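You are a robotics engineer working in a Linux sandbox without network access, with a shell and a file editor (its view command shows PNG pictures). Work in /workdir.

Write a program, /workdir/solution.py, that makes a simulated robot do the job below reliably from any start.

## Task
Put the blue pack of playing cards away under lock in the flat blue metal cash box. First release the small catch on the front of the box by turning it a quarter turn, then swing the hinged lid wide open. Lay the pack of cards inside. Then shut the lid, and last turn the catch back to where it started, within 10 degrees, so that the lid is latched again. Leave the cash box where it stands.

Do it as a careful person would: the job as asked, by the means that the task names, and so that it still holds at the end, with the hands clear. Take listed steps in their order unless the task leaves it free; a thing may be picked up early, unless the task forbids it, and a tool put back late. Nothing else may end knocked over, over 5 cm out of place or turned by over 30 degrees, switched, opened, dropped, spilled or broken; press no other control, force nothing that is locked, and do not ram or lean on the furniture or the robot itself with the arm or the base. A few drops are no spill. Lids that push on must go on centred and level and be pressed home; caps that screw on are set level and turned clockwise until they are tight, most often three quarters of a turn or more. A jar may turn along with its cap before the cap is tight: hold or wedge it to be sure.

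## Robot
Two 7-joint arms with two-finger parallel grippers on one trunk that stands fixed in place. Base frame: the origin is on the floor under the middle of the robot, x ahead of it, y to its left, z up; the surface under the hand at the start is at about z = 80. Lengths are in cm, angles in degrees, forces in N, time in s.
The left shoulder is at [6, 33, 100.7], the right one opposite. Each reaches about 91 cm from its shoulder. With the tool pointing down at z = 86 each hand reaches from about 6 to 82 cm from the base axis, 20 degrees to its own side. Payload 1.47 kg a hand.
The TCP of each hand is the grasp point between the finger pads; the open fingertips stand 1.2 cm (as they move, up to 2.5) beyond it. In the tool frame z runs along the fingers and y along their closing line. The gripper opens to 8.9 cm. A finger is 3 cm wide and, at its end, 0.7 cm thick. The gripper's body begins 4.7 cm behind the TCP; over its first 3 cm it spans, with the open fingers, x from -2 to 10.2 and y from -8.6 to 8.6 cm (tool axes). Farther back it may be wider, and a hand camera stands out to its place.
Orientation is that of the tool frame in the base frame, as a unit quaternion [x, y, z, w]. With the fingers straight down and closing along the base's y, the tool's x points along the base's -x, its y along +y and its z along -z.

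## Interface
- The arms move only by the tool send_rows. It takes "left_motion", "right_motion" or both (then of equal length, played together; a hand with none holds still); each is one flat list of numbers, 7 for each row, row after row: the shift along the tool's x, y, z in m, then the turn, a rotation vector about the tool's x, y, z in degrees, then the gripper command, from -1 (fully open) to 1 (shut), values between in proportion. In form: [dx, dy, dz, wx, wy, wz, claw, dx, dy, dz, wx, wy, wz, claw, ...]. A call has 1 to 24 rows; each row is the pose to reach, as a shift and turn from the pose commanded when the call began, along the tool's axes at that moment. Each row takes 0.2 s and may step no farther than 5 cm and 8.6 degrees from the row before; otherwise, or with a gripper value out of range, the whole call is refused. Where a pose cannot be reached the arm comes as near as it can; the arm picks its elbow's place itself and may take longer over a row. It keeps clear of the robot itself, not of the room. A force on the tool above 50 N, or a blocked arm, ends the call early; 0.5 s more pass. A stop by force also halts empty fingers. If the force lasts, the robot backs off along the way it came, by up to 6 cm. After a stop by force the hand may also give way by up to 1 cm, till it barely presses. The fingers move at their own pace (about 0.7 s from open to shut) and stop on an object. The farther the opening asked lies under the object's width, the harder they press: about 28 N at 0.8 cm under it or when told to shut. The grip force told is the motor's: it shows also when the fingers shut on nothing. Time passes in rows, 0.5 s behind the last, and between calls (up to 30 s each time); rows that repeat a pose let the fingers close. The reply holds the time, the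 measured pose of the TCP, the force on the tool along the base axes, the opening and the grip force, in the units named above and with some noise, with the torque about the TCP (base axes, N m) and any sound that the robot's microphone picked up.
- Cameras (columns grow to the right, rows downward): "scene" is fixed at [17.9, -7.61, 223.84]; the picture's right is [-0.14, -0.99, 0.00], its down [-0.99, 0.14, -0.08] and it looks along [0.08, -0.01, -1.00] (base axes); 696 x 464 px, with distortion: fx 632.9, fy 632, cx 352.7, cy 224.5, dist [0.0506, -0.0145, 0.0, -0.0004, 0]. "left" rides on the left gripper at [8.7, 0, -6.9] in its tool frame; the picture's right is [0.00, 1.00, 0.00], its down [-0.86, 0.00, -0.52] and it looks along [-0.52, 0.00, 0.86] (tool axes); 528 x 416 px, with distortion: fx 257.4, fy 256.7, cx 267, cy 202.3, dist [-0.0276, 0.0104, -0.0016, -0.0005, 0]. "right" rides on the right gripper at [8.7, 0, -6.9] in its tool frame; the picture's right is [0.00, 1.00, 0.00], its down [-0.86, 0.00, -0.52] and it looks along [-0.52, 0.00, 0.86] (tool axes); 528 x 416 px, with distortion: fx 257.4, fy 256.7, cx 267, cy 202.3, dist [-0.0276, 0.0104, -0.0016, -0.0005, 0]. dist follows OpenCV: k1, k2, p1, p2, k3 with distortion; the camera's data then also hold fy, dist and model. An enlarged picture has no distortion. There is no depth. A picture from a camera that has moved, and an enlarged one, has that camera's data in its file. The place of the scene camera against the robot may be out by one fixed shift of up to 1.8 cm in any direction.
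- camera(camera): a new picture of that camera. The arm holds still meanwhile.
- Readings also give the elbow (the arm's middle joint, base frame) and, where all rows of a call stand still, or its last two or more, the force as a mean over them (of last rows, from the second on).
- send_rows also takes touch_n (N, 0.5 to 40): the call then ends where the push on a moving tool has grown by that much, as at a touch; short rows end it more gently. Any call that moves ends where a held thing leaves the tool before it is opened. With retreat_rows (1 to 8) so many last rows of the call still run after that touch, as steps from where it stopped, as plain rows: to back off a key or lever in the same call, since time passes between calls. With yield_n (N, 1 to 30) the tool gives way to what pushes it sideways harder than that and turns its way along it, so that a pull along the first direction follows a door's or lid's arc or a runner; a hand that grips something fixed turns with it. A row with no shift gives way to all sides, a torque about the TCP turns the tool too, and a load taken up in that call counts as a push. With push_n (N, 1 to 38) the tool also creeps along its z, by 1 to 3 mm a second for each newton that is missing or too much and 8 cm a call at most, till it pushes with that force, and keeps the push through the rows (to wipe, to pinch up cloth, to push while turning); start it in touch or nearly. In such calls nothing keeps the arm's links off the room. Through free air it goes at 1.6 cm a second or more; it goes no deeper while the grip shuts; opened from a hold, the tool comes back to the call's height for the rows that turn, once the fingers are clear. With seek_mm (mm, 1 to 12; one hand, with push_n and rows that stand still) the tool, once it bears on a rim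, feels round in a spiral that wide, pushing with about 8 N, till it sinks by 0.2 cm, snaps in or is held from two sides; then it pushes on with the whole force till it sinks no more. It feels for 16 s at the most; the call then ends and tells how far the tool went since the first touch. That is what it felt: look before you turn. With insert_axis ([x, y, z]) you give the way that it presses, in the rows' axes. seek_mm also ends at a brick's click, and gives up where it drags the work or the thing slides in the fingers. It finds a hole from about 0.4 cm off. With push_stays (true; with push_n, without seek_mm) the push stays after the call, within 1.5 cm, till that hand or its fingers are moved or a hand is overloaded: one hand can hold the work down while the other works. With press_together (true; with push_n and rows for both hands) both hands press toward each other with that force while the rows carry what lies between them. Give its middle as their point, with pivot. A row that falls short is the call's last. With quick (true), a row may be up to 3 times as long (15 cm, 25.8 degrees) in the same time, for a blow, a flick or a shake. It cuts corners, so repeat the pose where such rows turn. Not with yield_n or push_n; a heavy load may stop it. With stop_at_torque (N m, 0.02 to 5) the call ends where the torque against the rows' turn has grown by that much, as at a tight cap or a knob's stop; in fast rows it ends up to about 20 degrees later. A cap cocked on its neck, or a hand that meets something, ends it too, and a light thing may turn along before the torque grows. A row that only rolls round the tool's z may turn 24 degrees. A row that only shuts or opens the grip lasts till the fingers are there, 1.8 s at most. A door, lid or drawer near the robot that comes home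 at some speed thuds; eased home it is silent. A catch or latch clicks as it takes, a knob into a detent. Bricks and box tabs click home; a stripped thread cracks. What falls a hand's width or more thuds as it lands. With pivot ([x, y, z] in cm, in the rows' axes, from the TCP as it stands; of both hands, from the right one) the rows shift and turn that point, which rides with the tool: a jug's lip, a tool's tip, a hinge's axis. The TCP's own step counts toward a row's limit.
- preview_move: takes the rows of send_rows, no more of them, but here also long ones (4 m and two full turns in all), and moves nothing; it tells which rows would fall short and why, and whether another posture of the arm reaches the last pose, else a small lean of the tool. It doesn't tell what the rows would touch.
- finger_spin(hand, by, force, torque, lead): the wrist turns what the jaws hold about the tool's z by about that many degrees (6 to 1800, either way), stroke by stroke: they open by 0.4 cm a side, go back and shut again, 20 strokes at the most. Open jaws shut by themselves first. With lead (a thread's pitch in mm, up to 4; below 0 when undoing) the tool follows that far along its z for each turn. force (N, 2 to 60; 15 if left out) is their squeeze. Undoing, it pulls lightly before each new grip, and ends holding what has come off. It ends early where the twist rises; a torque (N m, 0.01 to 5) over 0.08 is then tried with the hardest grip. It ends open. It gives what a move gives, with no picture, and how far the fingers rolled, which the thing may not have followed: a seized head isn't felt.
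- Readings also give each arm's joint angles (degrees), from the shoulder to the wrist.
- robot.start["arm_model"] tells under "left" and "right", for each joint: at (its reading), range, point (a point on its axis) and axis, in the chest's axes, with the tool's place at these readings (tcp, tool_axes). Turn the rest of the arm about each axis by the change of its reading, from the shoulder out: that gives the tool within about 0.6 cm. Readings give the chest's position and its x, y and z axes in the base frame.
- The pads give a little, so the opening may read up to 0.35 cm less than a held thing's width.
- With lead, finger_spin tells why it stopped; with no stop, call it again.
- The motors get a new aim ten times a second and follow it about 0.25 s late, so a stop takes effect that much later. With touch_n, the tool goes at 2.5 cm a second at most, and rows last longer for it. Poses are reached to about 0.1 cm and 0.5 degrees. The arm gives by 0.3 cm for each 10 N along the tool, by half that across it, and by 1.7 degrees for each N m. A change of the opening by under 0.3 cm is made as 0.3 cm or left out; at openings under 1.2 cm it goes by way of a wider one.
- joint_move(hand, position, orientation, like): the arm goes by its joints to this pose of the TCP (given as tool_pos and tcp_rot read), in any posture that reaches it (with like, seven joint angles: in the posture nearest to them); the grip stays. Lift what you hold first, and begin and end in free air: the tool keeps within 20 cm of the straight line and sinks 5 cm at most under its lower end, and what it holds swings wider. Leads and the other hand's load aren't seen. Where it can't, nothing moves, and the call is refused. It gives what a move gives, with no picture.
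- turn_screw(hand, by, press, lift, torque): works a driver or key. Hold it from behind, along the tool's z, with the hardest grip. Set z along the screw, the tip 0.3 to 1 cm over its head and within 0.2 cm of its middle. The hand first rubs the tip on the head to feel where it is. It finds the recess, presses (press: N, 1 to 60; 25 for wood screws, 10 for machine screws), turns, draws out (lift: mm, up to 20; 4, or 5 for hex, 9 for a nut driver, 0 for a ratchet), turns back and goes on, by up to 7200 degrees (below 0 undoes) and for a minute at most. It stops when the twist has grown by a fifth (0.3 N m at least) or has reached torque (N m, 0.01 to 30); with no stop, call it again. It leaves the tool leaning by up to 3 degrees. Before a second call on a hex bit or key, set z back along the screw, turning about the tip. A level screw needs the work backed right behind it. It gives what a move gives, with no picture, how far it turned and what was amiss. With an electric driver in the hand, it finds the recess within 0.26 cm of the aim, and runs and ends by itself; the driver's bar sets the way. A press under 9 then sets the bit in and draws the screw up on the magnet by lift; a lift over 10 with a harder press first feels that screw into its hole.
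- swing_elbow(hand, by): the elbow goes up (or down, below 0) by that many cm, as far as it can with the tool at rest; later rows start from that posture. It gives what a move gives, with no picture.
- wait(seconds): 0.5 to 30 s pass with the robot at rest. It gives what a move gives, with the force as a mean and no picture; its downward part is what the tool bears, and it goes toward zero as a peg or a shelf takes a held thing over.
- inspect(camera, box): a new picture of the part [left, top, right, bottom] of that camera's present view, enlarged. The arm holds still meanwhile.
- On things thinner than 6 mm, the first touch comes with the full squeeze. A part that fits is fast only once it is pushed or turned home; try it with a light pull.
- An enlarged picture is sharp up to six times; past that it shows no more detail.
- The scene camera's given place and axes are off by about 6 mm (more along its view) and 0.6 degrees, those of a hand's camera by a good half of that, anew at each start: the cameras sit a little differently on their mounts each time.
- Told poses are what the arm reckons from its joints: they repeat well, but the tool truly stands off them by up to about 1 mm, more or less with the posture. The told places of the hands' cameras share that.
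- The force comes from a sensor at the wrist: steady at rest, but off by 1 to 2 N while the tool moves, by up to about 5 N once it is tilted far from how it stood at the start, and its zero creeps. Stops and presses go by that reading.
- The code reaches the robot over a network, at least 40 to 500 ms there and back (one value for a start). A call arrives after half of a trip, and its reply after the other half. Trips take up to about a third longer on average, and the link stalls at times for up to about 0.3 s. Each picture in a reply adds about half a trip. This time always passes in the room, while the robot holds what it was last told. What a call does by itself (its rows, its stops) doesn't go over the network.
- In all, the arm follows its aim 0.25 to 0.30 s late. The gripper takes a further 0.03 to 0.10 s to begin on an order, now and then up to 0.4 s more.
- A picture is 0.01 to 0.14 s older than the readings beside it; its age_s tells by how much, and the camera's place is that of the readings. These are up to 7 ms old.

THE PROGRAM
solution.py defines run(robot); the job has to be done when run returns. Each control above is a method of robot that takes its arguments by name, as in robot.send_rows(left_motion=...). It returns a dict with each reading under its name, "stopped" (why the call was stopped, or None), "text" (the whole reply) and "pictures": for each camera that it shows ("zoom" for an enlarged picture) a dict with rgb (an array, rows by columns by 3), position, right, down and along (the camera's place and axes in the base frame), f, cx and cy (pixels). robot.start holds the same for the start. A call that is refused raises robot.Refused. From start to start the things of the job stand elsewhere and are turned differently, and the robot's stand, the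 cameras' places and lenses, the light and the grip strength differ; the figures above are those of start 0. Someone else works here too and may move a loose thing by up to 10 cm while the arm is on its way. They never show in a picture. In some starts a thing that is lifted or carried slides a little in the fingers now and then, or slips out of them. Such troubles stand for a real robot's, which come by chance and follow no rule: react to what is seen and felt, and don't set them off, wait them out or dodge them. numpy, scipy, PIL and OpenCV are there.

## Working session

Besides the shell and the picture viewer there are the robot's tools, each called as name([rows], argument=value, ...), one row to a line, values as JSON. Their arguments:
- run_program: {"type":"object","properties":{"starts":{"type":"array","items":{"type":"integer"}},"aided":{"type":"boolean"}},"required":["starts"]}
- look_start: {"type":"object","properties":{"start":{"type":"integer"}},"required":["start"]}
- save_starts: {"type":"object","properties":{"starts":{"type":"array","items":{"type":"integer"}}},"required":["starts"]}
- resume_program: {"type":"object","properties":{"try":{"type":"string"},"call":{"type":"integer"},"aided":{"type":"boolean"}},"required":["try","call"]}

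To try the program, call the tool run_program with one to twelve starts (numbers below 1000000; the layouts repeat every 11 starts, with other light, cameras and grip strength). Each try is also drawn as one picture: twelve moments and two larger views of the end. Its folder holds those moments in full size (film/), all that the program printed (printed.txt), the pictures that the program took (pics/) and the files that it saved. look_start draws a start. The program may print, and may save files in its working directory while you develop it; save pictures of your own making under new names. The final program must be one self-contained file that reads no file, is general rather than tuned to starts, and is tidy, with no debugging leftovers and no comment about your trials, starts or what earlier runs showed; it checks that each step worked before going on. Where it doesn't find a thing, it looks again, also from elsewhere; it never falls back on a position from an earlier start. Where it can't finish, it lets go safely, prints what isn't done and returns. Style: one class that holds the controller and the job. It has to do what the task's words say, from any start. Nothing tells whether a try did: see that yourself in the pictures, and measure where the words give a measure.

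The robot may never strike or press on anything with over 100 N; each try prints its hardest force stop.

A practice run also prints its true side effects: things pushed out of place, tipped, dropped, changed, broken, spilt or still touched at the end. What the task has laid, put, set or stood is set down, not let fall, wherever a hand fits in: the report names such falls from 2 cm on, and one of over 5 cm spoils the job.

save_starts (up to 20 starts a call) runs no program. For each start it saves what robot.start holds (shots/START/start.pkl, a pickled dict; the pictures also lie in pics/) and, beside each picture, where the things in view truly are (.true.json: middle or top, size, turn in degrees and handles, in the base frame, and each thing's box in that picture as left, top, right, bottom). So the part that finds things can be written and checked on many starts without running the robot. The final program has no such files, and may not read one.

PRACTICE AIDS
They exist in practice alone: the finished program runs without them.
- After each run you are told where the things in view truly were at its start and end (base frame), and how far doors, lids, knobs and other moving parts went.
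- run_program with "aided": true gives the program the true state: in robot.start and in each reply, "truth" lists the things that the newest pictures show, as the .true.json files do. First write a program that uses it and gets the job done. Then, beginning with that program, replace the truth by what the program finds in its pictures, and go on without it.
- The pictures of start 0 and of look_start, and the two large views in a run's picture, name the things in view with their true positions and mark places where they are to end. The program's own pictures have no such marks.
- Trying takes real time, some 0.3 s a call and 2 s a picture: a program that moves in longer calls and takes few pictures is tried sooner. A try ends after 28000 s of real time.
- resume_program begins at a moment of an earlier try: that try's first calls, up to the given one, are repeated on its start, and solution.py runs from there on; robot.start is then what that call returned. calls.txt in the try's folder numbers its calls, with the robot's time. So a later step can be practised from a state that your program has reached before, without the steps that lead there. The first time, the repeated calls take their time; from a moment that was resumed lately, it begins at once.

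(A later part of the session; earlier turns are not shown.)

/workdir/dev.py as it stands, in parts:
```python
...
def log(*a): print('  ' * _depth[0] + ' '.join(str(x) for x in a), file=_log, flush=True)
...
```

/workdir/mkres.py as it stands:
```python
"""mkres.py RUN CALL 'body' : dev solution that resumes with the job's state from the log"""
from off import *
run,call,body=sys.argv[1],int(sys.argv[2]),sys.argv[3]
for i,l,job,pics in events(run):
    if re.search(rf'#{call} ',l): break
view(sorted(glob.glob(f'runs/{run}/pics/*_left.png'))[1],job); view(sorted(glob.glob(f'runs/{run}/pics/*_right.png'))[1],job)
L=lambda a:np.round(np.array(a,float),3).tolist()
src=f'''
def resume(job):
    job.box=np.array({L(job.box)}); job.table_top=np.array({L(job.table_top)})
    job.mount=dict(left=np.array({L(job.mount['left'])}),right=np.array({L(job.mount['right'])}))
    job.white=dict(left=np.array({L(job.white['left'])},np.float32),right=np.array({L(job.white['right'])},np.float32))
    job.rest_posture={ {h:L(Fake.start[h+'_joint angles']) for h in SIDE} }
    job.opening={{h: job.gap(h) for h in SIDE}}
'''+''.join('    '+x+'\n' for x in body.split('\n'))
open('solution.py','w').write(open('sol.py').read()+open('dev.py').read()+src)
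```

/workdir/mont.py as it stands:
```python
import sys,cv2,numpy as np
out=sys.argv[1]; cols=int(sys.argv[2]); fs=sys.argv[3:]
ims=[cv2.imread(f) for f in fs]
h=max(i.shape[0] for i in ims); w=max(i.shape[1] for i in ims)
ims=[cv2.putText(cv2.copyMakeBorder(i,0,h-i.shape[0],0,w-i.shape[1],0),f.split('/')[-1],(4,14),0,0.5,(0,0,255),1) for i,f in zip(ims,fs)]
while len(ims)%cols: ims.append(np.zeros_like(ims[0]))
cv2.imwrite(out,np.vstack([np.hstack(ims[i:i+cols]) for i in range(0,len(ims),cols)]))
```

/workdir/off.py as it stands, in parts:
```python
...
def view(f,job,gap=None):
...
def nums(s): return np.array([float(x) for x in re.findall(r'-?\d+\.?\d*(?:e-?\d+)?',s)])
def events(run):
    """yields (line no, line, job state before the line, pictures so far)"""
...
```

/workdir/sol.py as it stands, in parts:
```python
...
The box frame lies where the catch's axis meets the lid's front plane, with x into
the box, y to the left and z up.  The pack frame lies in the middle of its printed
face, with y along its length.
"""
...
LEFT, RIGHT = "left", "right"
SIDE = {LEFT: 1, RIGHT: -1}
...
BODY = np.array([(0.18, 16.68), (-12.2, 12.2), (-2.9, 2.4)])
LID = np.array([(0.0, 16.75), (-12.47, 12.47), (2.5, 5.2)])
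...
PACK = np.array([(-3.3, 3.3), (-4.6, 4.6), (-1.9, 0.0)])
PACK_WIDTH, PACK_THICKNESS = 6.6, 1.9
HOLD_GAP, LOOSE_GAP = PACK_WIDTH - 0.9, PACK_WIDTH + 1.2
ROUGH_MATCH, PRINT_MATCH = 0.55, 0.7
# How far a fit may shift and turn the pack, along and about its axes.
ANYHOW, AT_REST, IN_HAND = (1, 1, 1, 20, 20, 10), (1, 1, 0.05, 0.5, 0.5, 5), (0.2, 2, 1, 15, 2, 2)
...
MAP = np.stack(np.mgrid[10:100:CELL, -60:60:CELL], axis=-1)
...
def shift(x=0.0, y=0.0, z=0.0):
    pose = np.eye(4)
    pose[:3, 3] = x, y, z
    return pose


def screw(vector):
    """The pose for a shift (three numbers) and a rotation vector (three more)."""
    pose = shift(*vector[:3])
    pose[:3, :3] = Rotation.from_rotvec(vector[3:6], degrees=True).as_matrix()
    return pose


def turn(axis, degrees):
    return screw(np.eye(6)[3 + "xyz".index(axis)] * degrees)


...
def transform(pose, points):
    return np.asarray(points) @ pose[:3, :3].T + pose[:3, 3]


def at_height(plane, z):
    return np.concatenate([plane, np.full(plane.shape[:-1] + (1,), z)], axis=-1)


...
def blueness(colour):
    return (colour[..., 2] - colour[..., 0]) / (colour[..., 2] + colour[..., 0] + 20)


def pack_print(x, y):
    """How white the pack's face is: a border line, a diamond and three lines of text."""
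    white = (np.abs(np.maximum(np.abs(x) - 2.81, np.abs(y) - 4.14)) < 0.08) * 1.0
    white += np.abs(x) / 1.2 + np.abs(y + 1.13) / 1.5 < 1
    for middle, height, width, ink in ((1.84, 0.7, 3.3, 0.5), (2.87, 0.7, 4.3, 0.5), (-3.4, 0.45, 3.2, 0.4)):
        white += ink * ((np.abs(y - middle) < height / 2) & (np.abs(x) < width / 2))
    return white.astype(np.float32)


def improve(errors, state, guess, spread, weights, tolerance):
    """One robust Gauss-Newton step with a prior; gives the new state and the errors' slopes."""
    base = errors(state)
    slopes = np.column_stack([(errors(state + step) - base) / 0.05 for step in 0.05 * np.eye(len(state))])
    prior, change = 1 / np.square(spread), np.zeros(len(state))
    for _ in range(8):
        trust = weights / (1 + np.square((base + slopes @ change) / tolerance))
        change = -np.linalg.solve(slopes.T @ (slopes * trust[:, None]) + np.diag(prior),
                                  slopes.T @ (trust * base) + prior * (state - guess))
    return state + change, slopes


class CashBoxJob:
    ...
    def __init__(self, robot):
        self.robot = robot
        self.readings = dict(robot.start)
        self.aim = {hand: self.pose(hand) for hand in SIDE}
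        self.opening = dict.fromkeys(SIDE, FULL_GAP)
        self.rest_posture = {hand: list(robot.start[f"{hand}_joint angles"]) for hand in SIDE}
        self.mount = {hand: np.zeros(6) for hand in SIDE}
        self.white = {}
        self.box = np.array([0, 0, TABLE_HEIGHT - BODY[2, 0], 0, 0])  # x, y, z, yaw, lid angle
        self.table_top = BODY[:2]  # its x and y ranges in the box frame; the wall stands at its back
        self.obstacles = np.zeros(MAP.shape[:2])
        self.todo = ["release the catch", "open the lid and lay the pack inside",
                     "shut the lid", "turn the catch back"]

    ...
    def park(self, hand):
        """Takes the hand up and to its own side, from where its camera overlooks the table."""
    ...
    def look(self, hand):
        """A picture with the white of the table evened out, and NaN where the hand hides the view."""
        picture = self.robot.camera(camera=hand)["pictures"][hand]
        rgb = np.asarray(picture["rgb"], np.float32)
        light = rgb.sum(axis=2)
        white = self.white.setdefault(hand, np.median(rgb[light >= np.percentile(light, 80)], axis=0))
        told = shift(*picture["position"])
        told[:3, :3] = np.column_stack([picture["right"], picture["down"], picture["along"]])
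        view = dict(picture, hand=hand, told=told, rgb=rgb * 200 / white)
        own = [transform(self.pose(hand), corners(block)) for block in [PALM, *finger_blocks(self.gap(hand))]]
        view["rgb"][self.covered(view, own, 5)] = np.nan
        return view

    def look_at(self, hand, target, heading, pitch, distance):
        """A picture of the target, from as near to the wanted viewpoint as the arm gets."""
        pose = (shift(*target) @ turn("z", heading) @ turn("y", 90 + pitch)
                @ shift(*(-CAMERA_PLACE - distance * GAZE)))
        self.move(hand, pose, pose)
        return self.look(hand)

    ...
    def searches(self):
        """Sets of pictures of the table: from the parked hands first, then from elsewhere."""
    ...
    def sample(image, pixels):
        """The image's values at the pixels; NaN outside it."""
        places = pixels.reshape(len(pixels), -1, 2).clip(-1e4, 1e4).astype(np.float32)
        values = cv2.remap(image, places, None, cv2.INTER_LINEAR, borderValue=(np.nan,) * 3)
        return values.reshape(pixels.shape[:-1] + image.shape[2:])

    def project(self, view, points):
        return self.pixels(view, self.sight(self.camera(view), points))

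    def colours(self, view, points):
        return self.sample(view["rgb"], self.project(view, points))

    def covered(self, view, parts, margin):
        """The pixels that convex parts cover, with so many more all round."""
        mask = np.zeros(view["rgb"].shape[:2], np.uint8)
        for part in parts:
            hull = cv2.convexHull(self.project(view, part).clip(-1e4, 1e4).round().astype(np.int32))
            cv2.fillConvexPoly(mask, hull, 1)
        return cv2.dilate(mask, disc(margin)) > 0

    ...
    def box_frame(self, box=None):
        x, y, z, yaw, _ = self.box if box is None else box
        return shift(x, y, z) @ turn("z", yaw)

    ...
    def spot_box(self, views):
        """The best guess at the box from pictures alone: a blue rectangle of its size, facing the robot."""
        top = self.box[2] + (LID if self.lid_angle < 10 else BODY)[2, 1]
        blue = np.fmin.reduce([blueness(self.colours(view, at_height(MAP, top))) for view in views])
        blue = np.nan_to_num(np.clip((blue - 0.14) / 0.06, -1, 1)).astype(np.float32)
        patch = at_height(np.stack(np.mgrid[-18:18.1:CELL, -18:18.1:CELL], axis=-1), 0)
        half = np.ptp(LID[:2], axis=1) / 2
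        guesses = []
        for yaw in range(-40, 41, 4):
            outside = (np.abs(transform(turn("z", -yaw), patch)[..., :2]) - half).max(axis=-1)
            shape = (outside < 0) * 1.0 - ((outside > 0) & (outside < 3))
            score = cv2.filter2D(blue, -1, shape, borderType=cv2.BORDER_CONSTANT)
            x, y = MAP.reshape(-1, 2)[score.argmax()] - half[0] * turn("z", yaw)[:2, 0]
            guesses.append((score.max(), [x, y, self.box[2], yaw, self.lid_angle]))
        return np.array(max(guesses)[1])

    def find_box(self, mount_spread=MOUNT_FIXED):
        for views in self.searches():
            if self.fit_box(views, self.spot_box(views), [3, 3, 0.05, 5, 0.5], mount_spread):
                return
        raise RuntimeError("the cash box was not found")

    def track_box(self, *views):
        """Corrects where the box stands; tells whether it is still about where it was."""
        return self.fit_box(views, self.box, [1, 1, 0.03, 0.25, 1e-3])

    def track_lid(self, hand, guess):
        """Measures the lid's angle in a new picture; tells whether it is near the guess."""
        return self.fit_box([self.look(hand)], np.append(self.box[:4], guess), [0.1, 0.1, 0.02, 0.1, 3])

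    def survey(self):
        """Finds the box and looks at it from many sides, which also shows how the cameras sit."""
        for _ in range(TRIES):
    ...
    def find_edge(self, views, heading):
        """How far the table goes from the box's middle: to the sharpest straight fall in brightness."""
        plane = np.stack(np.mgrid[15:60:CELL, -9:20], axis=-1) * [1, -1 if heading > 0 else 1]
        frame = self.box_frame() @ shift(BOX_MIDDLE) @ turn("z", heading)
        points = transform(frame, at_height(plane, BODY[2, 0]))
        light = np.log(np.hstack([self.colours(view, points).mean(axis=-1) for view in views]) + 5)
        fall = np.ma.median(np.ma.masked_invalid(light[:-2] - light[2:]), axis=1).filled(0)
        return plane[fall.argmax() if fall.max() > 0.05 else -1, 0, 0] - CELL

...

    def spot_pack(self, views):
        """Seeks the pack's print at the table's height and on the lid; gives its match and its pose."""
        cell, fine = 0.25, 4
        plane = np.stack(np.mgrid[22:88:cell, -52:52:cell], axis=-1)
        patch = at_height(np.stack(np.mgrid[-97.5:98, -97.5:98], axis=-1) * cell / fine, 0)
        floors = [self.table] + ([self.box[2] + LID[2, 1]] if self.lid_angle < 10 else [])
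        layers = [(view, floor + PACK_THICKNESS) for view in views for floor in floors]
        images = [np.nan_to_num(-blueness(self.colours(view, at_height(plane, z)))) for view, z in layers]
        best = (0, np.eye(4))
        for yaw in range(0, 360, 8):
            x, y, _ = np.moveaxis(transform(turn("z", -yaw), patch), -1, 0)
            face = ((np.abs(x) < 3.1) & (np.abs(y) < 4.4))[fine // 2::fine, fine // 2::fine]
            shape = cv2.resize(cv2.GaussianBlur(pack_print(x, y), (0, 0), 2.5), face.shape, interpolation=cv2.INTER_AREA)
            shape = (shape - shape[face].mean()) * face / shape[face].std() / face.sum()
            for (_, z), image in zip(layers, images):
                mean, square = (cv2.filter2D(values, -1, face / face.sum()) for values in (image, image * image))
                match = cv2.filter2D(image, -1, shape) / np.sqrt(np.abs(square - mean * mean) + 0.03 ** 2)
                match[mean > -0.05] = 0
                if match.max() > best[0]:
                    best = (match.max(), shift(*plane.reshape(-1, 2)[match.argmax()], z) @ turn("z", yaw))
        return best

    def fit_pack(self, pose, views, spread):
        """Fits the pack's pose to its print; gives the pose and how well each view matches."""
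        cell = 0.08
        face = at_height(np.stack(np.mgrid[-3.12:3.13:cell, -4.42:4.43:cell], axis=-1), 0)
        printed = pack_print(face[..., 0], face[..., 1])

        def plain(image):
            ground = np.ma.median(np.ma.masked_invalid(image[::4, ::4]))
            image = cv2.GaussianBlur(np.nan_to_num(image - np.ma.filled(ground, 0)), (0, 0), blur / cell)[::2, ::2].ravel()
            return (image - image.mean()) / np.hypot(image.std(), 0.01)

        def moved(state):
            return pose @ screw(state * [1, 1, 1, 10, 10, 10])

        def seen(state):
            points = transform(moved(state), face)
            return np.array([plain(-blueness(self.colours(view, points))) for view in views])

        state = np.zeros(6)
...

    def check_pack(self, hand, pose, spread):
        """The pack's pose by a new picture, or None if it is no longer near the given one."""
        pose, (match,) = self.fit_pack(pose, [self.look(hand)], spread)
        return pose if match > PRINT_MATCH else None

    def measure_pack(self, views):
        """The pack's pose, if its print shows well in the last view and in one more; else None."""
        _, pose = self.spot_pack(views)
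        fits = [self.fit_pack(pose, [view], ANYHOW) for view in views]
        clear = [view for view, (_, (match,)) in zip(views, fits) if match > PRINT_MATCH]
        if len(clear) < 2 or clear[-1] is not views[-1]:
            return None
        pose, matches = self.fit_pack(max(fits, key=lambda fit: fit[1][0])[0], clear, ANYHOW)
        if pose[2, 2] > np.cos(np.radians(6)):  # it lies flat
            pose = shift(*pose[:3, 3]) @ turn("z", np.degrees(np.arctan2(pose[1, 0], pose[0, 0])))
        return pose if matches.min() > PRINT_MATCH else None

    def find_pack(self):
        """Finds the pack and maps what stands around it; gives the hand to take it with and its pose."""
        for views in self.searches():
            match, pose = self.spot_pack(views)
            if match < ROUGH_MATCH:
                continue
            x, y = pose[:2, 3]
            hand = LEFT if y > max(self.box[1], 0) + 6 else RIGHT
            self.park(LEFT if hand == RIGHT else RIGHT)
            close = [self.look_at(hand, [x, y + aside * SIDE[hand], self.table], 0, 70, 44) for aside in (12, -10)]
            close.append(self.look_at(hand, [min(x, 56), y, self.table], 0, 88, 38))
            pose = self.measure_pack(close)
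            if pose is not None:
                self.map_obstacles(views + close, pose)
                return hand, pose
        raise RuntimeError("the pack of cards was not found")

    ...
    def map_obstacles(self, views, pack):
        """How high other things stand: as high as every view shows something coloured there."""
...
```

```bash
cd /workdir; ls runs/019_start17/pics/*.png | tail -16 | tr '\n' ' '; python mont.py m.png 2 $(ls runs/019_start17/pics/*.png | tail -11 | head -4)
```

```text
runs/019_start17/pics/194_left.png runs/019_start17/pics/195_right.png runs/019_start17/pics/197_right.png runs/019_start17/pics/199_right.png runs/019_start17/pics/202_right.png runs/019_start17/pics/204_right.png runs/019_start17/pics/206_right.png runs/019_start17/pics/208_right.png runs/019_start17/pics/211_right.png runs/019_start17/pics/213_right.png runs/019_start17/pics/215_right.png runs/019_start17/pics/217_right.png runs/019_start17/pics/223_left.png runs/019_start17/pics/225_left.png runs/019_start17/pics/228_left.png runs/019_start17/pics/230_left.png 
```

View /workdir/m.png

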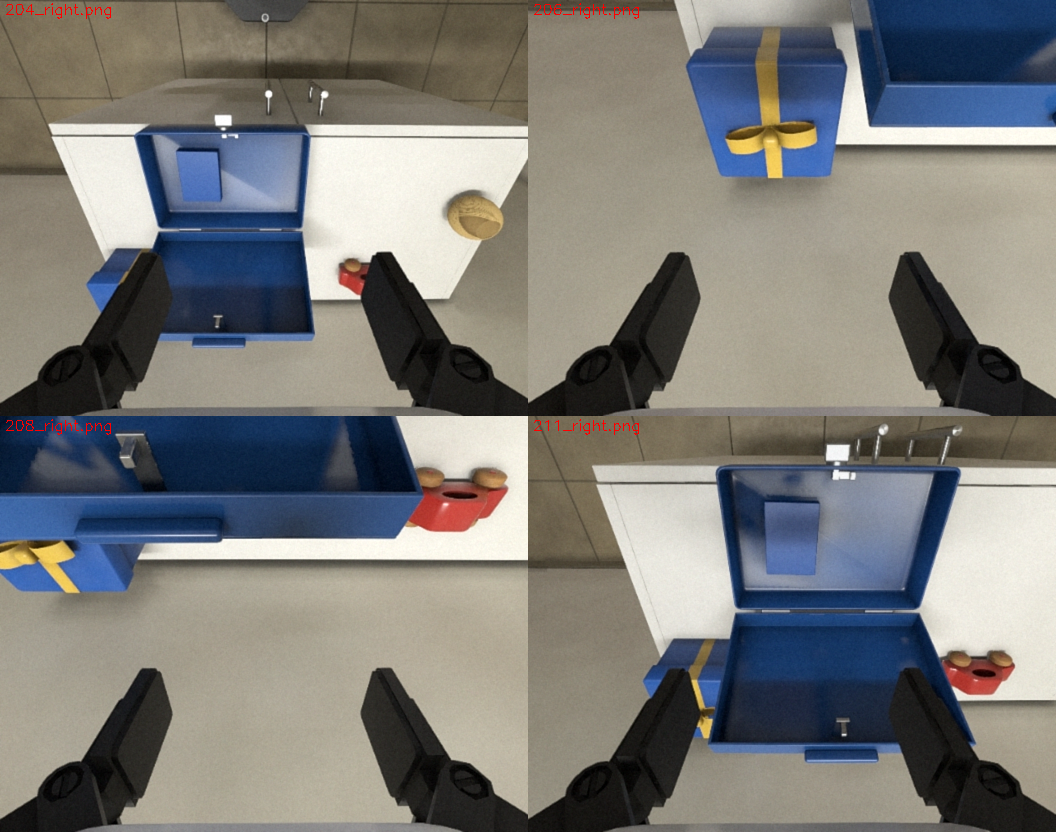

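```bash
cd /workdir && tail -75 runs/019_start17/log.txt | grep -E "#|spot_pack" | grep -v camera | sed 's/F \[.*gap [0-9.]* //' | cut -c1-260 | head -30
```

```text
    #72 send_ r 2 [35.95, -27.95, 116.0] q [49, -35, -24, 112, -13, 99, -153] 
  = spot_pack [0.64,<[ 87.75 -35.75  81.9 ] yaw 0.0 tilt 0.0>] (1.9s) 
  #75 send_ r 11 [68.98, -47.57, 109.03] q [115, -39, -103, 77, -41, 72, -172] 
  #77 send_ r 7 [68.73, -25.68, 109.31] q [134, -33, -104, 81, -42, 71, -150] 
  #79 send_ r 7 [49.47, -35.82, 108.12] q [79, -33, -63, 107, -30, 86, -158] 
  = spot_pack [0.46,<[ 67.  -25.5  81.9] yaw 120.0 tilt 0.0>] (2.6s) 
  #81 send_ r 11 [40.3, -0.08, 113.95] q [93, 2, -51, 86, 2, 92, -137] 
  = spot_pack [0.57,<[ 87.25 -10.75  81.9 ] yaw 24.0 tilt 0.0>] (1.0s) 
  #83 send_ r 11 [68.2, -22.75, 109.1] q [39, 17, -35, 85, 8, 60, -175] 
  #85 send_ r 7 [68.37, -0.71, 109.17] q [44, 38, -26, 52, 7, 74, -155] 
  #87 send_ r 7 [49.41, -10.75, 108.21] q [55, 0, -28, 98, 0, 79, -152] 
  = spot_pack [0.46,<[ 67.5  -25.25  81.9 ] yaw 64.0 tilt 0.0>] (2.8s) 
  #89 send_ r 9 [50.36, -19.5, 109.79] q [94, -42, -58, 115, -36, 72, -175] 
  = spot_pack [0.54,<[67.   9.5 81.9] yaw -32.0 tilt 0.0>] (1.0s) 
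  #91 send_ r 10 [37.07, -35.0, 113.98] q [68, -48, -39, 113, -29, 105, -148] 
  = spot_pack [0.46,<[ 66.5 -25.5  81.9] yaw 112.0 tilt 0.0>] (1.0s) 
  #93 send_ r 5 [48.1, -32.02, 109.73] q [73, -46, -47, 122, -43, 78, -143] 
  = spot_pack [0.46,<[ 66.5 -25.5  81.9] yaw 112.0 tilt 0.0>] (1.0s) 
    #95 send_ r 4 [36.06, -28.09, 116.08] q [67, -55, -25, 125, -34, 93, -135] 
    #96 joint r 0 [36.03, -28.04, 115.94] q [70, -42, -34, 111, -23, 104, -141] 
    #97 send_ r 2 [36.0, -28.01, 115.92] q [70, -42, -34, 111, -23, 104, -141] 
  #98 send_ l 17 [40.13, 0.06, 113.8] q [41, 0, 2, 87, 0, 91, -135] 
  = spot_pack [0.45,<[ 61.25 -16.25  81.9 ] yaw 0.0 tilt 0.0>] (1.1s) 
  #100 send_ l 10 [50.26, 19.56, 109.84] q [94, -42, -57, 114, -36, 73, -175] 
  = spot_pack [0.49,<[ 86.75 -51.25  81.9 ] yaw 56.0 tilt 0.0>] (1.1s) 
  #102 send_ l 10 [37.23, 35.02, 113.93] q [69, -49, -39, 113, -30, 105, -147] 
  = spot_pack [0.44,<[ 61.5  -12.75  81.9 ] yaw 0.0 tilt 0.0>] (1.0s) 
  #104 send_ l 5 [48.14, 31.99, 109.75] q [74, -47, -48, 122, -43, 78, -144] 
  = spot_pack [0.39,<[61.  -2.5 81.9] yaw 0.0 tilt 0.0>] (1.0s) 
    #106 send_ l 4 [35.98, 27.93, 115.95] q [67, -55, -25, 125, -34, 93, -135] 
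```

```bash
cd /workdir && cat > t6.py <<'EOF'
from off import *
for i,l,job,pics in events('018_start17'):
    if '#89 ' in l: break
view(pics[0],job); view(pics[1],job)
P=sorted(glob.glob('runs/019_start17/pics/*.png'))
fs=[p for p in P if int(p.split('/')[-1][:3]) in (193,194,195,204,211,215,217,223)]
print(fs)
def edges(rgb):
    g=np.log(cv2.GaussianBlur(rgb,(0,0),0.7)+20)
    m=np.sqrt(np.square(np.gradient(g,axis=(0,1))).sum(axis=(0,3)))
    return m/(m+0.05)
plane=np.stack(np.mgrid[22:-3:-0.1,18:-18:-0.1],-1); pts=transform(job.box_frame(),at_height(plane,-2.9+2.2))
a=[];b=[]
for f in fs:
    v=view(f,job); e=job.sample(edges(v['rgb']).astype(np.float32),job.project(v,pts))
    a.append(np.nan_to_num(job.colours(v,pts)).clip(0,255)[:,:,::-1].astype(np.uint8)); b.append(cv2.cvtColor((np.nan_to_num(e)*255).astype(np.uint8),cv2.COLOR_GRAY2BGR))
cv2.imwrite('m.png',np.vstack([np.hstack(a[:4]),np.hstack(b[:4]),np.hstack(a[3:7]),np.hstack(b[3:7])]))
EOF
python t6.py
```

```text
['runs/019_start17/pics/194_left.png', 'runs/019_start17/pics/195_right.png', 'runs/019_start17/pics/204_right.png', 'runs/019_start17/pics/211_right.png', 'runs/019_start17/pics/215_right.png', 'runs/019_start17/pics/217_right.png', 'runs/019_start17/pics/223_left.png']
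```

View /workdir/m.png

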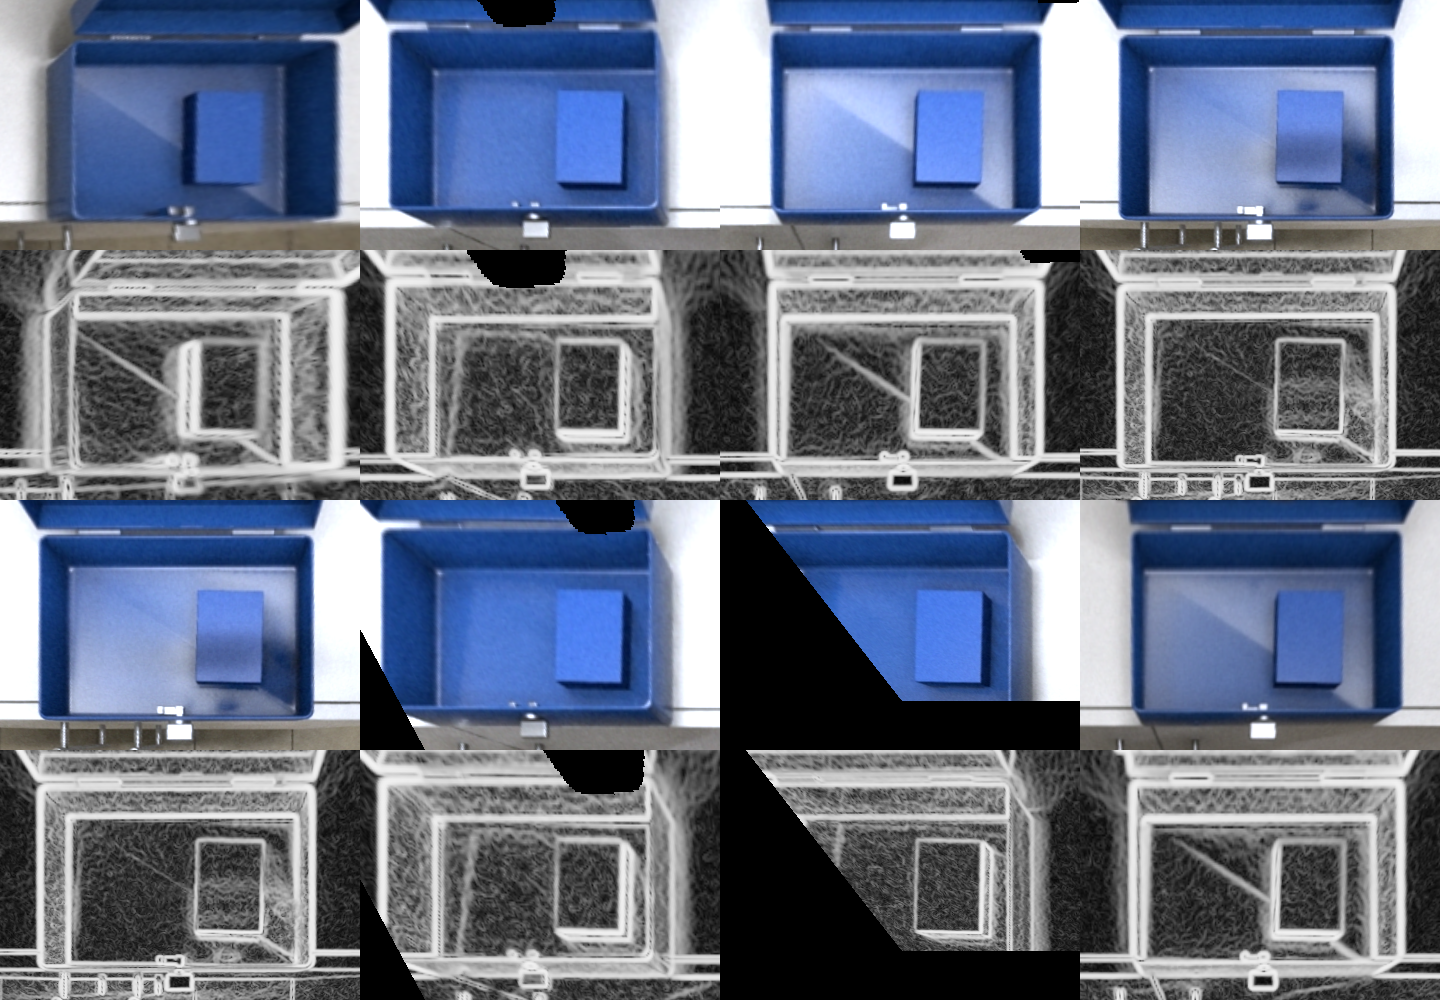

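```bash
cd /workdir && cat > ed5.py <<'EOF'
s=open('sol.py').read()
def rep(a,b,n=1):
    global s
    assert s.count(a)==n,(s.count(a),a)
    s=s.replace(a,b)
def cut(a,b,new):
    global s
    i=s.index(a); j=s.index(b,i); s=s[:i]+new+s[j:]
rep('''The pack frame lies in the middle of its printed
face, with y along its length.''','''The pack frame lies in the middle of its upper
face, with y along its length.''')
rep('''def pack_print(x, y):
    """How white the pack's face is''','''def edginess(rgb):
    """How strongly the colour changes at each pixel, from 0 to 1."""
    change = np.gradient(np.log(cv2.GaussianBlur(rgb, (0, 0), 0.7) + 20), axis=(0, 1))
    strength = np.sqrt(np.square(change).sum(axis=(0, 3)))
    return strength / (strength + 0.05)


def pack_print(x, y):
    """How white the pack's front is''')
rep('''def improve(errors''','''def pack_outline(x, y):
    """Where the pack's plain back shows edges."""
    return (np.abs(np.maximum(np.abs(x) - PACK[0, 1], np.abs(y) - PACK[1, 1])) < 0.2).astype(np.float32)


# What to look at in a picture, how it is spread over a face of the pack, and over what half extents.
Face = namedtuple("Face", "feature pattern width length")
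FRONT, BACK = Face("whiteness", pack_print, 3.12, 4.42), Face("edginess", pack_outline, 3.6, 4.9)


def improve(errors''')
rep('''        self.obstacles = np.zeros(MAP.shape[:2])
        self.todo''','''        self.obstacles = np.zeros(MAP.shape[:2])
        self.face = FRONT  # the face of the pack that lies uppermost
        self.todo''')
rep('''        view["rgb"][self.covered(view, own, 5)] = np.nan
        return view
''','''        view["rgb"][self.covered(view, own, 5)] = np.nan
        return dict(view, whiteness=-blueness(view["rgb"]), edginess=edginess(view["rgb"]))
''')
rep('''    def colours(self, view, points):
        return self.sample(view["rgb"], self.project(view, points))''','''    def read(self, view, feature, points):
        return self.sample(view[feature], self.project(view, points))''')
rep('''blue = np.fmin.reduce([blueness(self.colours(view, at_height(MAP, top))) for view in views])''','''blue = np.fmin.reduce([-self.read(view, "whiteness", at_height(MAP, top)) for view in views])''')
rep('self.colours(view, points).mean(axis=-1)','self.read(view, "rgb", points).mean(axis=-1)')
cut('    def spot_pack(self','    def check_pack','''    def spot_pack(self, views):
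        """Seeks the pack's face on the table, in the box and on its lid; gives its match and its pose."""
        cell, fine = 0.25, 4
        (front, back), (right, left) = self.table_top
        plane = np.stack(np.mgrid[front - 6:back + 3:cell, right - 6:left + 6:cell], axis=-1)
        patch = at_height(np.stack(np.mgrid[-99.5:100, -99.5:100], axis=-1) * cell / fine, 0)
        floors = [BODY[2, 0]] + ([LID[2, 1]] if self.lid_angle < 10 else [])
        layers = []
        for view, floor in itertools.product(views, floors):
            points = transform(self.box_frame(), at_height(plane, floor + PACK_THICKNESS))
            image, whiteness = (self.read(view, feature, points) for feature in (self.face.feature, "whiteness"))
            layers.append((points, np.nan_to_num(image), cv2.blur((whiteness < 0) * 1.0, (21, 21)) > 0.6))
        best = (0, np.eye(4))
        for yaw in range(0, 360, 8):
            x, y, _ = np.moveaxis(transform(turn("z", -yaw), patch), -1, 0)
            area = ((np.abs(x) < self.face.width) & (np.abs(y) < self.face.length))[fine // 2::fine, fine // 2::fine]
            shape = cv2.GaussianBlur(self.face.pattern(x, y), (0, 0), 2.5)
            shape = cv2.resize(shape, area.shape, interpolation=cv2.INTER_AREA)
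            shape = (shape - shape[area].mean()) * area / shape[area].std() / area.sum()
            for points, image, blue in layers:
                mean, square = (cv2.filter2D(values, -1, area / area.sum()) for values in (image, image * image))
                match = blue * cv2.filter2D(image, -1, shape) / np.sqrt(np.abs(square - mean * mean) + 0.03 ** 2)
                if match.max() > best[0]:
                    best = (match.max(), shift(*points.reshape(-1, 3)[match.argmax()]) @ turn("z", self.box[3] + yaw))
        return best

    def fit_pack(self, pose, views, spread):
        """Fits the pack's pose to the look of its face; gives the pose and how well each view matches."""
        cell = 0.08
        feature, pattern, width, length = self.face
        grid = at_height(np.stack(np.mgrid[-width:width + 0.01:cell, -length:length + 0.01:cell], axis=-1), 0)
        units = np.array([1, 1, 1, 10, 10, 10])

        def plain(image):
            ground = np.ma.filled(np.ma.median(np.ma.masked_invalid(image[::4, ::4])), 0)
            image = cv2.GaussianBlur(np.nan_to_num(image - ground), (0, 0), blur / cell)[::2, ::2].ravel()
            return (image - image.mean()) / np.hypot(image.std(), 0.01)

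        def seen(state):
            points = transform(pose @ screw(state * units), grid)
            return np.array([plain(self.read(view, feature, points)) for view in views])

        state = np.zeros(6)
        for blur in (0.5, 0.5, 0.5, 0.35, 0.35, 0.25, 0.25, 0.15, 0.15, 0.15):
            model = plain(pattern(grid[..., 0], grid[..., 1]))
            state, _ = improve(lambda trial: (seen(trial) - model).ravel(), state, np.zeros(6), spread / units, 0.05, 1.0)
        return pose @ screw(state * units), seen(state) @ model / len(model)

''')
rep('if its print shows well','if its face shows well')
cut('''        for views in self.searches():
            match, pose = self.spot_pack(views)''','''        raise RuntimeError("the pack of cards was not found")''','''        for views in self.searches():
            for self.face in (FRONT, BACK):
                match, pose = self.spot_pack(views)
                if match < ROUGH_MATCH:
                    continue
                x, y = pose[:2, 3]
                hand = LEFT if y > max(self.box[1], 0) + 6 else RIGHT
                self.park(LEFT if hand == RIGHT else RIGHT)
                close = [self.look_at(hand, [x, y + aside * SIDE[hand], self.table], 0, 70, 44) for aside in (12, -10)]
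                close.append(self.look_at(hand, [min(x, 56), y, self.table], 0, 88, 38))
                pose = self.measure_pack(close)
                if pose is not None:
                    self.map_obstacles(views + close, pose)
                    return hand, pose
''')
s=s.replace('PRINT_MATCH','GOOD_MATCH')
open('sol.py','w').write(s)
EOF
python ed5.py; cat > t7.py <<'EOF'
from off import *
for i,l,job,pics in events('018_start17'):
    if '#89 ' in l: break
view(pics[0],job); view(pics[1],job)
P=sorted(glob.glob('runs/019_start17/pics/*.png'))
vs={int(p.split('/')[-1][:3]):p for p in P}
for k in (194,195,197,199,202,204,211,215,217,223):
    v=view(vs[k],job); out=[]
    for job.face in (FRONT,BACK):
        m,p=job.spot_pack([v]); p2,m2=job.fit_pack(p,[v],ANYHOW); out.append('%.2f %s -> %.2f %s tilt %.0f'%(m,p[:3,3],m2[0],p2[:3,3],np.degrees(np.arccos(p2[2,2]))))
    print(k,' | '.join(out))
print(job.measure_pack([view(vs[k],job) for k in (215,217,211)]))
for run in ['018_start12','018_start23','018_start14','018_start16','018_start19','018_start22','018_start26','018_start28','015_start20','015_start21']:
  for i,l,job,pics in events(run):
    if '= find_pack' in l:
        vs=[view(p,job) for p in pics[-5:]]; out=[]
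        for job.face in (FRONT,BACK):
            m,p=job.spot_pack(vs[:2]); m2,p2=job.spot_pack(vs[2:]); r=job.measure_pack(vs[2:])
            out.append('%.2f %s %.2f %s'%(m,p[:3,3].round(),m2,None if r is None else r[:3,3]))
        print(run[4:],' | '.join(out),nums(l.split('truth')[1])[:2])
EOF
time python t7.py
```

```text
194 0.41 [ 77.91 -31.78  81.9 ] -> 0.41 [ 77.78 -31.94  81.96] tilt 10 | 0.85 [ 50.16 -11.29  81.9 ] -> 0.89 [ 50.17 -11.63  81.75] tilt 4
195 0.46 [ 68.16 -25.04  81.9 ] -> 0.44 [ 67.86 -25.05  81.97] tilt 2 | 0.85 [ 50.41 -11.04  81.9 ] -> 0.91 [ 50.47 -10.87  81.54] tilt 2
197 0.25 [ 68.16 -21.79  81.9 ] -> 0.27 [ 68.07 -21.5   81.94] tilt 16 | 0.62 [ 74.91 -22.78  81.9 ] -> 0.84 [ 73.99 -23.41  83.15] tilt 18
199 0.39 [ 69.16 -24.79  81.9 ] -> 0.40 [ 69.55 -24.88  82.46] tilt 6 | 0.67 [ 77.66 -12.03  81.9 ] -> 0.70 [ 77.53 -12.19  82.01] tilt 2
202 0.46 [ 66.66 -25.54  81.9 ] -> 0.44 [ 66.87 -25.45  82.66] tilt 10 | 0.85 [ 50.41 -10.79  81.9 ] -> 0.90 [ 50.23 -10.77  81.81] tilt 1
204 0.44 [61.16  0.96 81.9 ] -> 0.43 [61.14  0.79 81.78] tilt 11 | 0.88 [ 50.41 -11.29  81.9 ] -> 0.93 [ 50.5  -11.5   81.35] tilt 2
211 0.46 [ 67.41 -25.04  81.9 ] -> 0.46 [ 67.14 -25.1   82.44] tilt 13 | 0.81 [ 50.16 -11.04  81.9 ] -> 0.90 [ 50.08 -11.19  82.34] tilt 2
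215 0.45 [ 66.41 -25.54  81.9 ] -> 0.43 [ 66.67 -25.39  82.69] tilt 8 | 0.87 [ 50.41 -10.79  81.9 ] -> 0.90 [ 50.57 -10.66  81.48] tilt 0
217 0.46 [ 66.91 -25.29  81.9 ] -> 0.44 [ 67.05 -25.26  82.48] tilt 10 | 0.85 [ 50.41 -10.79  81.9 ] -> 0.91 [ 50.26 -10.77  81.71] tilt 1
223 0.46 [ 61.41 -12.54  81.9 ] -> 0.45 [ 61.33 -12.57  81.77] tilt 11 | 0.89 [ 50.41 -11.29  81.9 ] -> 0.93 [ 50.46 -11.53  81.43] tilt 1
[[  0.02  -1.     0.    50.08]
 [  1.     0.02   0.   -11.17]
 [  0.     0.     1.    82.28]
 [  0.     0.     0.     1.  ]]
start12 0.86 [64. -2. 82.] 0.89 [63.91 -1.87 82.09] | 0.69 [ 66. -23.  82.] 0.77 None [63.9 -1.9]
start12 0.87 [73. -4. 82.] 0.91 [72.88 -3.88 82.1 ] | 0.69 [ 66. -23.  82.] 0.65 None [72.9 -3.9]
start12 0.85 [ 46. -15.  82.] 0.87 [ 45.5  -14.95  82.03] | 0.69 [ 66. -23.  82.] 0.64 None [ 45.5 -15. ]
start12 0.83 [ 45. -15.  82.] 0.86 [ 45.5  -14.93  82.01] | 0.69 [ 66. -23.  82.] 0.70 None [ 45.5 -15. ]
start12 0.92 [45.  9. 82.] 0.90 [44.84  7.91 82.48] | 0.72 [42. 16. 82.] 0.70 None [44.8  7.9]
start23 0.89 [64. -2. 82.] 0.91 [64.09 -1.95 82.04] | 0.68 [ 66. -23.  82.] 0.77 None [63.9 -1.9]
start23 0.90 [ 45. -15.  82.] 0.93 [ 45.24 -14.99  82.09] | 0.69 [ 66. -23.  82.] 0.63 None [ 45.1 -14.9]
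start23 0.89 [ 45. -15.  82.] 0.92 [ 45.29 -14.99  81.98] | 0.69 [ 66. -23.  82.] 0.68 None [ 45.1 -14.9]
start23 0.91 [45.  8. 82.] 0.90 [44.82  7.77 82.46] | 0.72 [42. 16. 82.] 0.72 None [44.7  7.8]
start14 0.86 [ 56. -30.  82.] 0.89 [ 55.66 -29.62  81.82] | 0.68 [ 75. -29.  82.] 0.67 None [ 55.6 -29.6]
start14 0.85 [ 56. -29.  82.] 0.90 [ 55.63 -29.63  81.82] | 0.67 [ 75. -29.  82.] 0.72 None [ 55.6 -29.6]
start14 0.90 [45.  1. 82.] 0.89 [45.14  0.68 82.32] | 0.68 [ 75. -29.  82.] 0.72 None [45.1  0.8]
start16 0.86 [ 60. -21.  82.] 0.88 [ 60.23 -21.15  81.95] | 0.64 [48. 46. 82.] 0.69 None [ 60.1 -21.2]
start16 0.88 [ 60. -21.  82.] 0.89 [ 60.2  -21.15  81.99] | 0.64 [ 81. -23.  82.] 0.76 None [ 60.1 -21.2]
start16 0.94 [51.  0. 82.] 0.92 [50.59  0.65 82.38] | 0.64 [ 81. -23.  82.] 0.69 None [50.6  0.6]
start19 0.89 [ 50. -14.  82.] 0.87 [ 49.83 -13.9   81.95] | 0.67 [ 57. -18.  82.] 0.68 None [ 49.8 -13.8]
start19 0.87 [ 50. -14.  82.] 0.87 [ 49.86 -13.91  81.95] | 0.67 [ 42. -14.  82.] 0.67 None [ 49.8 -13.8]
start19 0.92 [46.  6. 82.] 0.91 [45.47  5.2  82.37] | 0.67 [42. 13. 82.] 0.68 None [45.4  5.3]
start22 0.87 [ 51. -24.  82.] 0.87 [ 50.67 -23.76  81.9 ] | 0.65 [ 52. -15.  82.] 0.64 None [ 50.7 -23.7]
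start22 0.86 [ 51. -24.  82.] 0.86 [ 50.69 -23.76  81.89] | 0.61 [ 69. -23.  82.] 0.67 None [ 50.7 -23.7]
start22 0.87 [40.  7. 82.] 0.90 [40.17  6.95 82.29] | 0.70 [37. 15. 82.] 0.70 None [40.1  7.1]
start26 0.68 [64. -3. 82.] 0.85 [63.72 -3.13 81.76] | 0.67 [ 66. -23.  82.] 0.71 None [63.6 -3.2]
start26 0.88 [ 47. -22.  82.] 0.90 [ 46.58 -22.44  81.85] | 0.67 [ 66. -23.  82.] 0.64 None [ 46.5 -22.5]
start26 0.86 [ 47. -22.  82.] 0.87 [ 46.58 -22.43  81.83] | 0.67 [ 66. -23.  82.] 0.63 None [ 46.5 -22.5]
start26 0.92 [46.  1. 82.] 0.90 [46.02  0.7  82.34] | 0.70 [43.  7. 82.] 0.78 None [46.   0.7]
start28 0.88 [ 50. -27.  82.] 0.88 [ 50.09 -27.58  81.89] | 0.63 [ 81. -29.  82.] 0.70 None [ 49.9 -27.5]
start28 0.91 [ 50. -27.  82.] 0.90 [ 50.09 -27.57  81.87] | 0.64 [ 81. -29.  82.] 0.60 None [ 49.9 -27.5]
start28 0.90 [ 55. -25.  82.] 0.90 [ 55.33 -25.33  81.85] | 0.64 [ 81. -29.  82.] 0.70 None [ 55.1 -25.2]
start28 0.91 [51. -7. 82.] 0.93 [50.5 -6.4 82.4] | 0.62 [ 81. -29.  82.] 0.69 None [50.5 -6.3]
start20 0.86 [ 46. -22.  82.] 0.88 [ 46.05 -22.15  81.88] | 0.66 [ 46. -30.  90.] 0.67 None [ 46.  -22.1]
start20 0.86 [ 46. -22.  82.] 0.87 [ 46.04 -22.15  81.89] | 0.63 [ 68. -30.  82.] 0.64 None [ 46.  -22.1]
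start20 0.91 [40. -3. 82.] 0.90 [40.17 -2.88 82.36] | 0.66 [37.  4. 82.] 0.65 None [40.1 -2.8]
start21 0.86 [ 46. -23.  82.] 0.86 [ 45.75 -23.22  82.02] | 0.68 [ 66. -23.  82.] 0.67 None [ 45.7 -23.2]
start21 0.86 [ 46. -23.  82.] 0.87 [ 45.76 -23.21  82.02] | 0.68 [ 66. -23.  82.] 0.67 None [ 45.7 -23.2]
start21 0.91 [46.  2. 82.] 0.89 [45.52  2.66 82.46] | 0.70 [42. 10. 82.] 0.72 None [45.5  2.7]
real	8m27.380s
user	8m20.578s
sys	0m0.752s
```

```bash
cd /workdir && cat > ed6.py <<'EOF'
s=open('sol.py').read()
def rep(a,b,n=1):
    global s
    assert s.count(a)==n,(s.count(a),a)
    s=s.replace(a,b)
rep('ROUGH_MATCH, GOOD_MATCH = 0.55, 0.7\n','STILL_THERE = 0.65  # the match that shows the pack to be where it is expected\n')
rep('''# What to look at in a picture, how it is spread over a face of the pack, and over what half extents.
Face = namedtuple("Face", "feature pattern width length")
FRONT, BACK = Face("whiteness", pack_print, 3.12, 4.42), Face("edginess", pack_outline, 3.6, 4.9)
''','''# A face of the pack: what to look at in a picture, its pattern and that pattern's half extents,
# and the matches that are worth a closer look and that prove a find.
Face = namedtuple("Face", "feature pattern width length rough good")
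FRONT = Face("whiteness", pack_print, 3.12, 4.42, 0.55, 0.7)
BACK = Face("edginess", pack_outline, 3.6, 4.9, 0.74, 0.8)
''')
rep('feature, pattern, width, length = self.face\n','feature, pattern, width, length, *_ = self.face\n')
rep('return pose if match > GOOD_MATCH else None','return pose if match > STILL_THERE else None')
s=s.replace('GOOD_MATCH','self.face.good').replace('ROUGH_MATCH','self.face.rough')
open('sol.py','w').write(s)
EOF
python ed6.py
python mkres.py 018_start17 89 "CASES=[(0.5,-90,8.6),(-0.6,-90,8.6),(1.5,-90,8.6),(0.6,-135,8.6),(2.5,-135,8.6),(-1,-135,8.6),(1,-170,8.6),(-1,-170,8.6),(4,-170,8.6)]
$(cat body1.txt)"
```

```text
(no output)
```

resume_program(try="018_start17", call=89, aided=true)

```text
start 17: the program ran to its end; ended at 802 s after 434 calls; force stops 0; side effects: none; picture: runs/020_start17/film.png
truly, at the start (base frame, cm): cash box catch middle [41.5, -6.0, 83.3], turned to 0.0 degrees (shut 0.0, open 90.0); cash box lid middle [49.6, -6.2, 87.5], turned to -0.0 degrees (shut 0.0, open 105.0); pack of cards middle [49.9, -27.5, 80.9], turned -137.0 degrees; cash box middle [50.3, -6.2, 82.6], turned -90.0 degrees
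truly, at the end (base frame, cm): cash box catch middle [41.5, -5.9, 82.8], turned to 90.0 degrees (shut 0.0, open 90.0); cash box lid middle [63.1, -6.2, 93.4], turned to 105.0 degrees (shut 0.0, open 105.0); pack of cards middle [51.0, -8.1, 81.3], turned 98.0 degrees; cash box top [50.0, -6.2, 80.4], turned -90.0 degrees; cash box middle [50.3, -6.2, 82.6], turned -90.0 degrees; box lid middle [74.0, -25.0, 89.7], turned 90.0 degrees; ball of jute twine middle [57.0, 37.0, 83.7], turned 90.0 degrees; gift box middle [74.0, -25.0, 84.8], turned 90.0 degrees
truly, parts that move: cash box catch turns from 0 (shut) to 90 (open) degrees: 0 at the start, 0 to 90 on the way, 90 at the end; cash box lid turns from 0 (shut) to 105 (open) degrees: -0 at the start, -0 to 105 on the way, 105 at the end; right stock cupboard door turns from 0 (shut) to 108 (open) degrees: 0 at the start, 0 to 0 on the way, 0 at the end
drop 0.5 -90 -> [ 9.04 -5.51 -1.6 ] 97.0 180 [6.6, 9.2, 1.9] call 68 Traceback (most recent call last):
  File "solution.py", line 1122, in run
    if 'resume' in globals(): resume(job)
                              ~~~~~~^^^^^
  File "solution.py", line 1140, in resume
    job.stow_pack(); print('recovered in',_calls[0]-n)
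    ~~~~~~~~~~~~~^^
  File "solution.py", line 866, in stow_pack
    raise RuntimeError("the pack could not be laid in the box")
RuntimeError: the pack could not be laid in the box
```

```bash
cd /workdir && n=$(grep -n DROP runs/020_start17/log.txt | cut -d: -f1); awk -v n=$n 'NR>n+20 && NR<n+100' runs/020_start17/log.txt | grep -vE "camera|park|spot_pack|gap 8.8" | sed 's/q \[.*\] //; s/  */ /g' | cut -c1-170 | head -36; grep -n "gap 6.6" runs/020_start17/log.txt | sed -n '8,14p' | cut -c1-30
```

```text
 = fit_pack [<[ 50.71 -11.96 82.22] yaw 97.3 tilt 2.9>,[0.94]] (0.1s) 
 = fit_pack [<[ 50.72 -11.96 82.16] yaw 97.1 tilt 2.2>,[0.92 0.92 0.94]] (0.2s) 
= find_pack [right,<[ 50.72 -11.96 82.16] yaw 97.1 tilt 0.0>] (5.6s) ('truth', [50.7, -11.8, 81.3], 97.0, 180)
* plan_carry right <[ 50.72 -11.96 82.16] yaw 97.1 tilt 0.0>
* plan_drag right <[ 50.72 -11.96 82.16] yaw 97.1 tilt 0.0>
 #81 preview every row is in reach
= plan_drag [[<[ 44.45 -11.85 97.38] yaw -179.8 tilt 2.3>,<[ 50.72 -11.96 97.3 ] yaw 180.0 tilt 0.0>],<[ 50.72 -11.96 84.61] yaw 180.0 tilt 0.0>,<[50.72 -6.96 84.61] yaw 
* drag right [<[ 44.45 -11.85 97.38] yaw -179.8 tilt 2.3>,<[ 50.72 -11.96 97.3 ] yaw 180.0 tilt 0.0>] <[ 50.72 -11.96 84.61] yaw 180.0 tilt 0.0> <[50.72 -6.96 84.61] yaw 
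 #83 send_ r 2 [50.67, -11.93, 97.28] F [0.7, -0.9, 0.0] gap 0.0 
 #84 send_ r 24 [50.72, -11.99, 87.62] F [0.7, -1.2, 0.1] gap 0.0 
 #85 send_ r 4 [50.67, -11.97, 85.99] F [0.5, -0.8, 0.3] gap 0.0 
 #86 send_ r 11 [50.75, -11.91, 84.68] F [0.0, -1.3, 1.5] gap 0.0 >>["stopped in row 10 (right hand): the force on the tool changed by as much as was asked; the commanded
 #87 send_ r 15 [50.91, -7.01, 84.68] F [0.5, -2.2, 5.2] gap 0.0 
* rise right
 #88 send_ r 3 [50.73, -7.04, 95.67] F [0.8, -0.9, -0.1] gap 0.0 
 #89 send_ r 7 [45.69, -7.02, 110.01] F [0.5, -0.8, 0.0] gap 0.0 
* find_pack
 = fit_pack [<[51.3 -6.94 81.63] yaw -85.6 tilt 2.3>,[0.89]] (0.1s) 
 = fit_pack [<[51.14 -7.39 81.8 ] yaw -87.5 tilt 2.1>,[0.89]] (0.1s) 
 = fit_pack [<[50.89 -7.26 82.08] yaw -86.3 tilt 2.5>,[0.9]] (0.1s) 
 = fit_pack [<[50.77 -7.23 82.22] yaw -86.4 tilt 2.5>,[0.88 0.89 0.9 ]] (0.2s) 
= find_pack [right,<[50.77 -7.23 82.22] yaw -86.4 tilt 0.0>] (5.6s) ('truth', [50.8, -7.1, 81.3], 94.0, 180)
* plan_carry right <[50.77 -7.23 82.22] yaw -86.4 tilt 0.0>
 #102 preview every row is in reach
 #103 preview every row is in reach
= plan_carry [[<[44.48 -7.3 97.37] yaw -179.8 tilt 1.8>,<[50.77 -7.23 97.3 ] yaw -176.4 tilt 0.0>],8.90,<[-0. 0. 0.36] yaw -90.0 tilt 0.0>,[<[50.77 -7.23 85.26] yaw -176.
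* pick_up right <[50.77 -7.23 82.22] yaw -86.4 tilt 0.0> [[<[44.48 -7.3 97.37] yaw -179.8 tilt 1.8>,<[50.77 -7.23 97.3 ] yaw -176.4 tilt 0.0>],8.90,<[-0. 0. 0.36] yaw -90
 * check_pack right <[50.77 -7.23 82.22] yaw -86.4 tilt 0.0> [1,1,0.05,0.50,0.50,5]
 = fit_pack [<[51.19 -7.25 82.23] yaw -87.8 tilt 0.1>,[0.68]] (0.1s) 
 = check_pack <[51.19 -7.25 82.23] yaw -87.8 tilt 0.1> (0.1s) ('truth', [50.8, -7.1, 81.3], 94.0, 180)
 * check_pack right <[50.77 -7.23 82.22] yaw -86.4 tilt 0.0> [1,1,0.05,0.50,0.50,5]
 = fit_pack [<[50.83 -7.35 82.24] yaw -86.2 tilt 0.3>,[0.69]] (0.1s) 
 = check_pack <[50.83 -7.35 82.24] yaw -86.2 tilt 0.3> (0.1s) ('truth', [50.8, -7.1, 81.3], 94.0, 180)
 #111 send_ r 2 [50.79, -7.31, 82.63] F [0.2, -0.6, 0.2] gap 6.6 
 * check_pack right <[50.79 -7.31 82.27] yaw -86.1 tilt 0.7> [0.20,2,1,15,2,2]
 = fit_pack [<[50.78 -7.42 82.33] yaw -84.3 tilt 1.5>,[0.53]] (0.1s) 
134:#64 send_ r 3 [50.32, -18.
221:  #111 send_ r 2 [50.79, -
272:  #137 send_ r 2 [50.97, -
367:  #185 send_ r 2 [50.92, -
506:  #255 send_ r 2 [50.98, -
601:  #303 send_ r 2 [50.97, -
696:  #351 send_ r 2 [51.01, -
```

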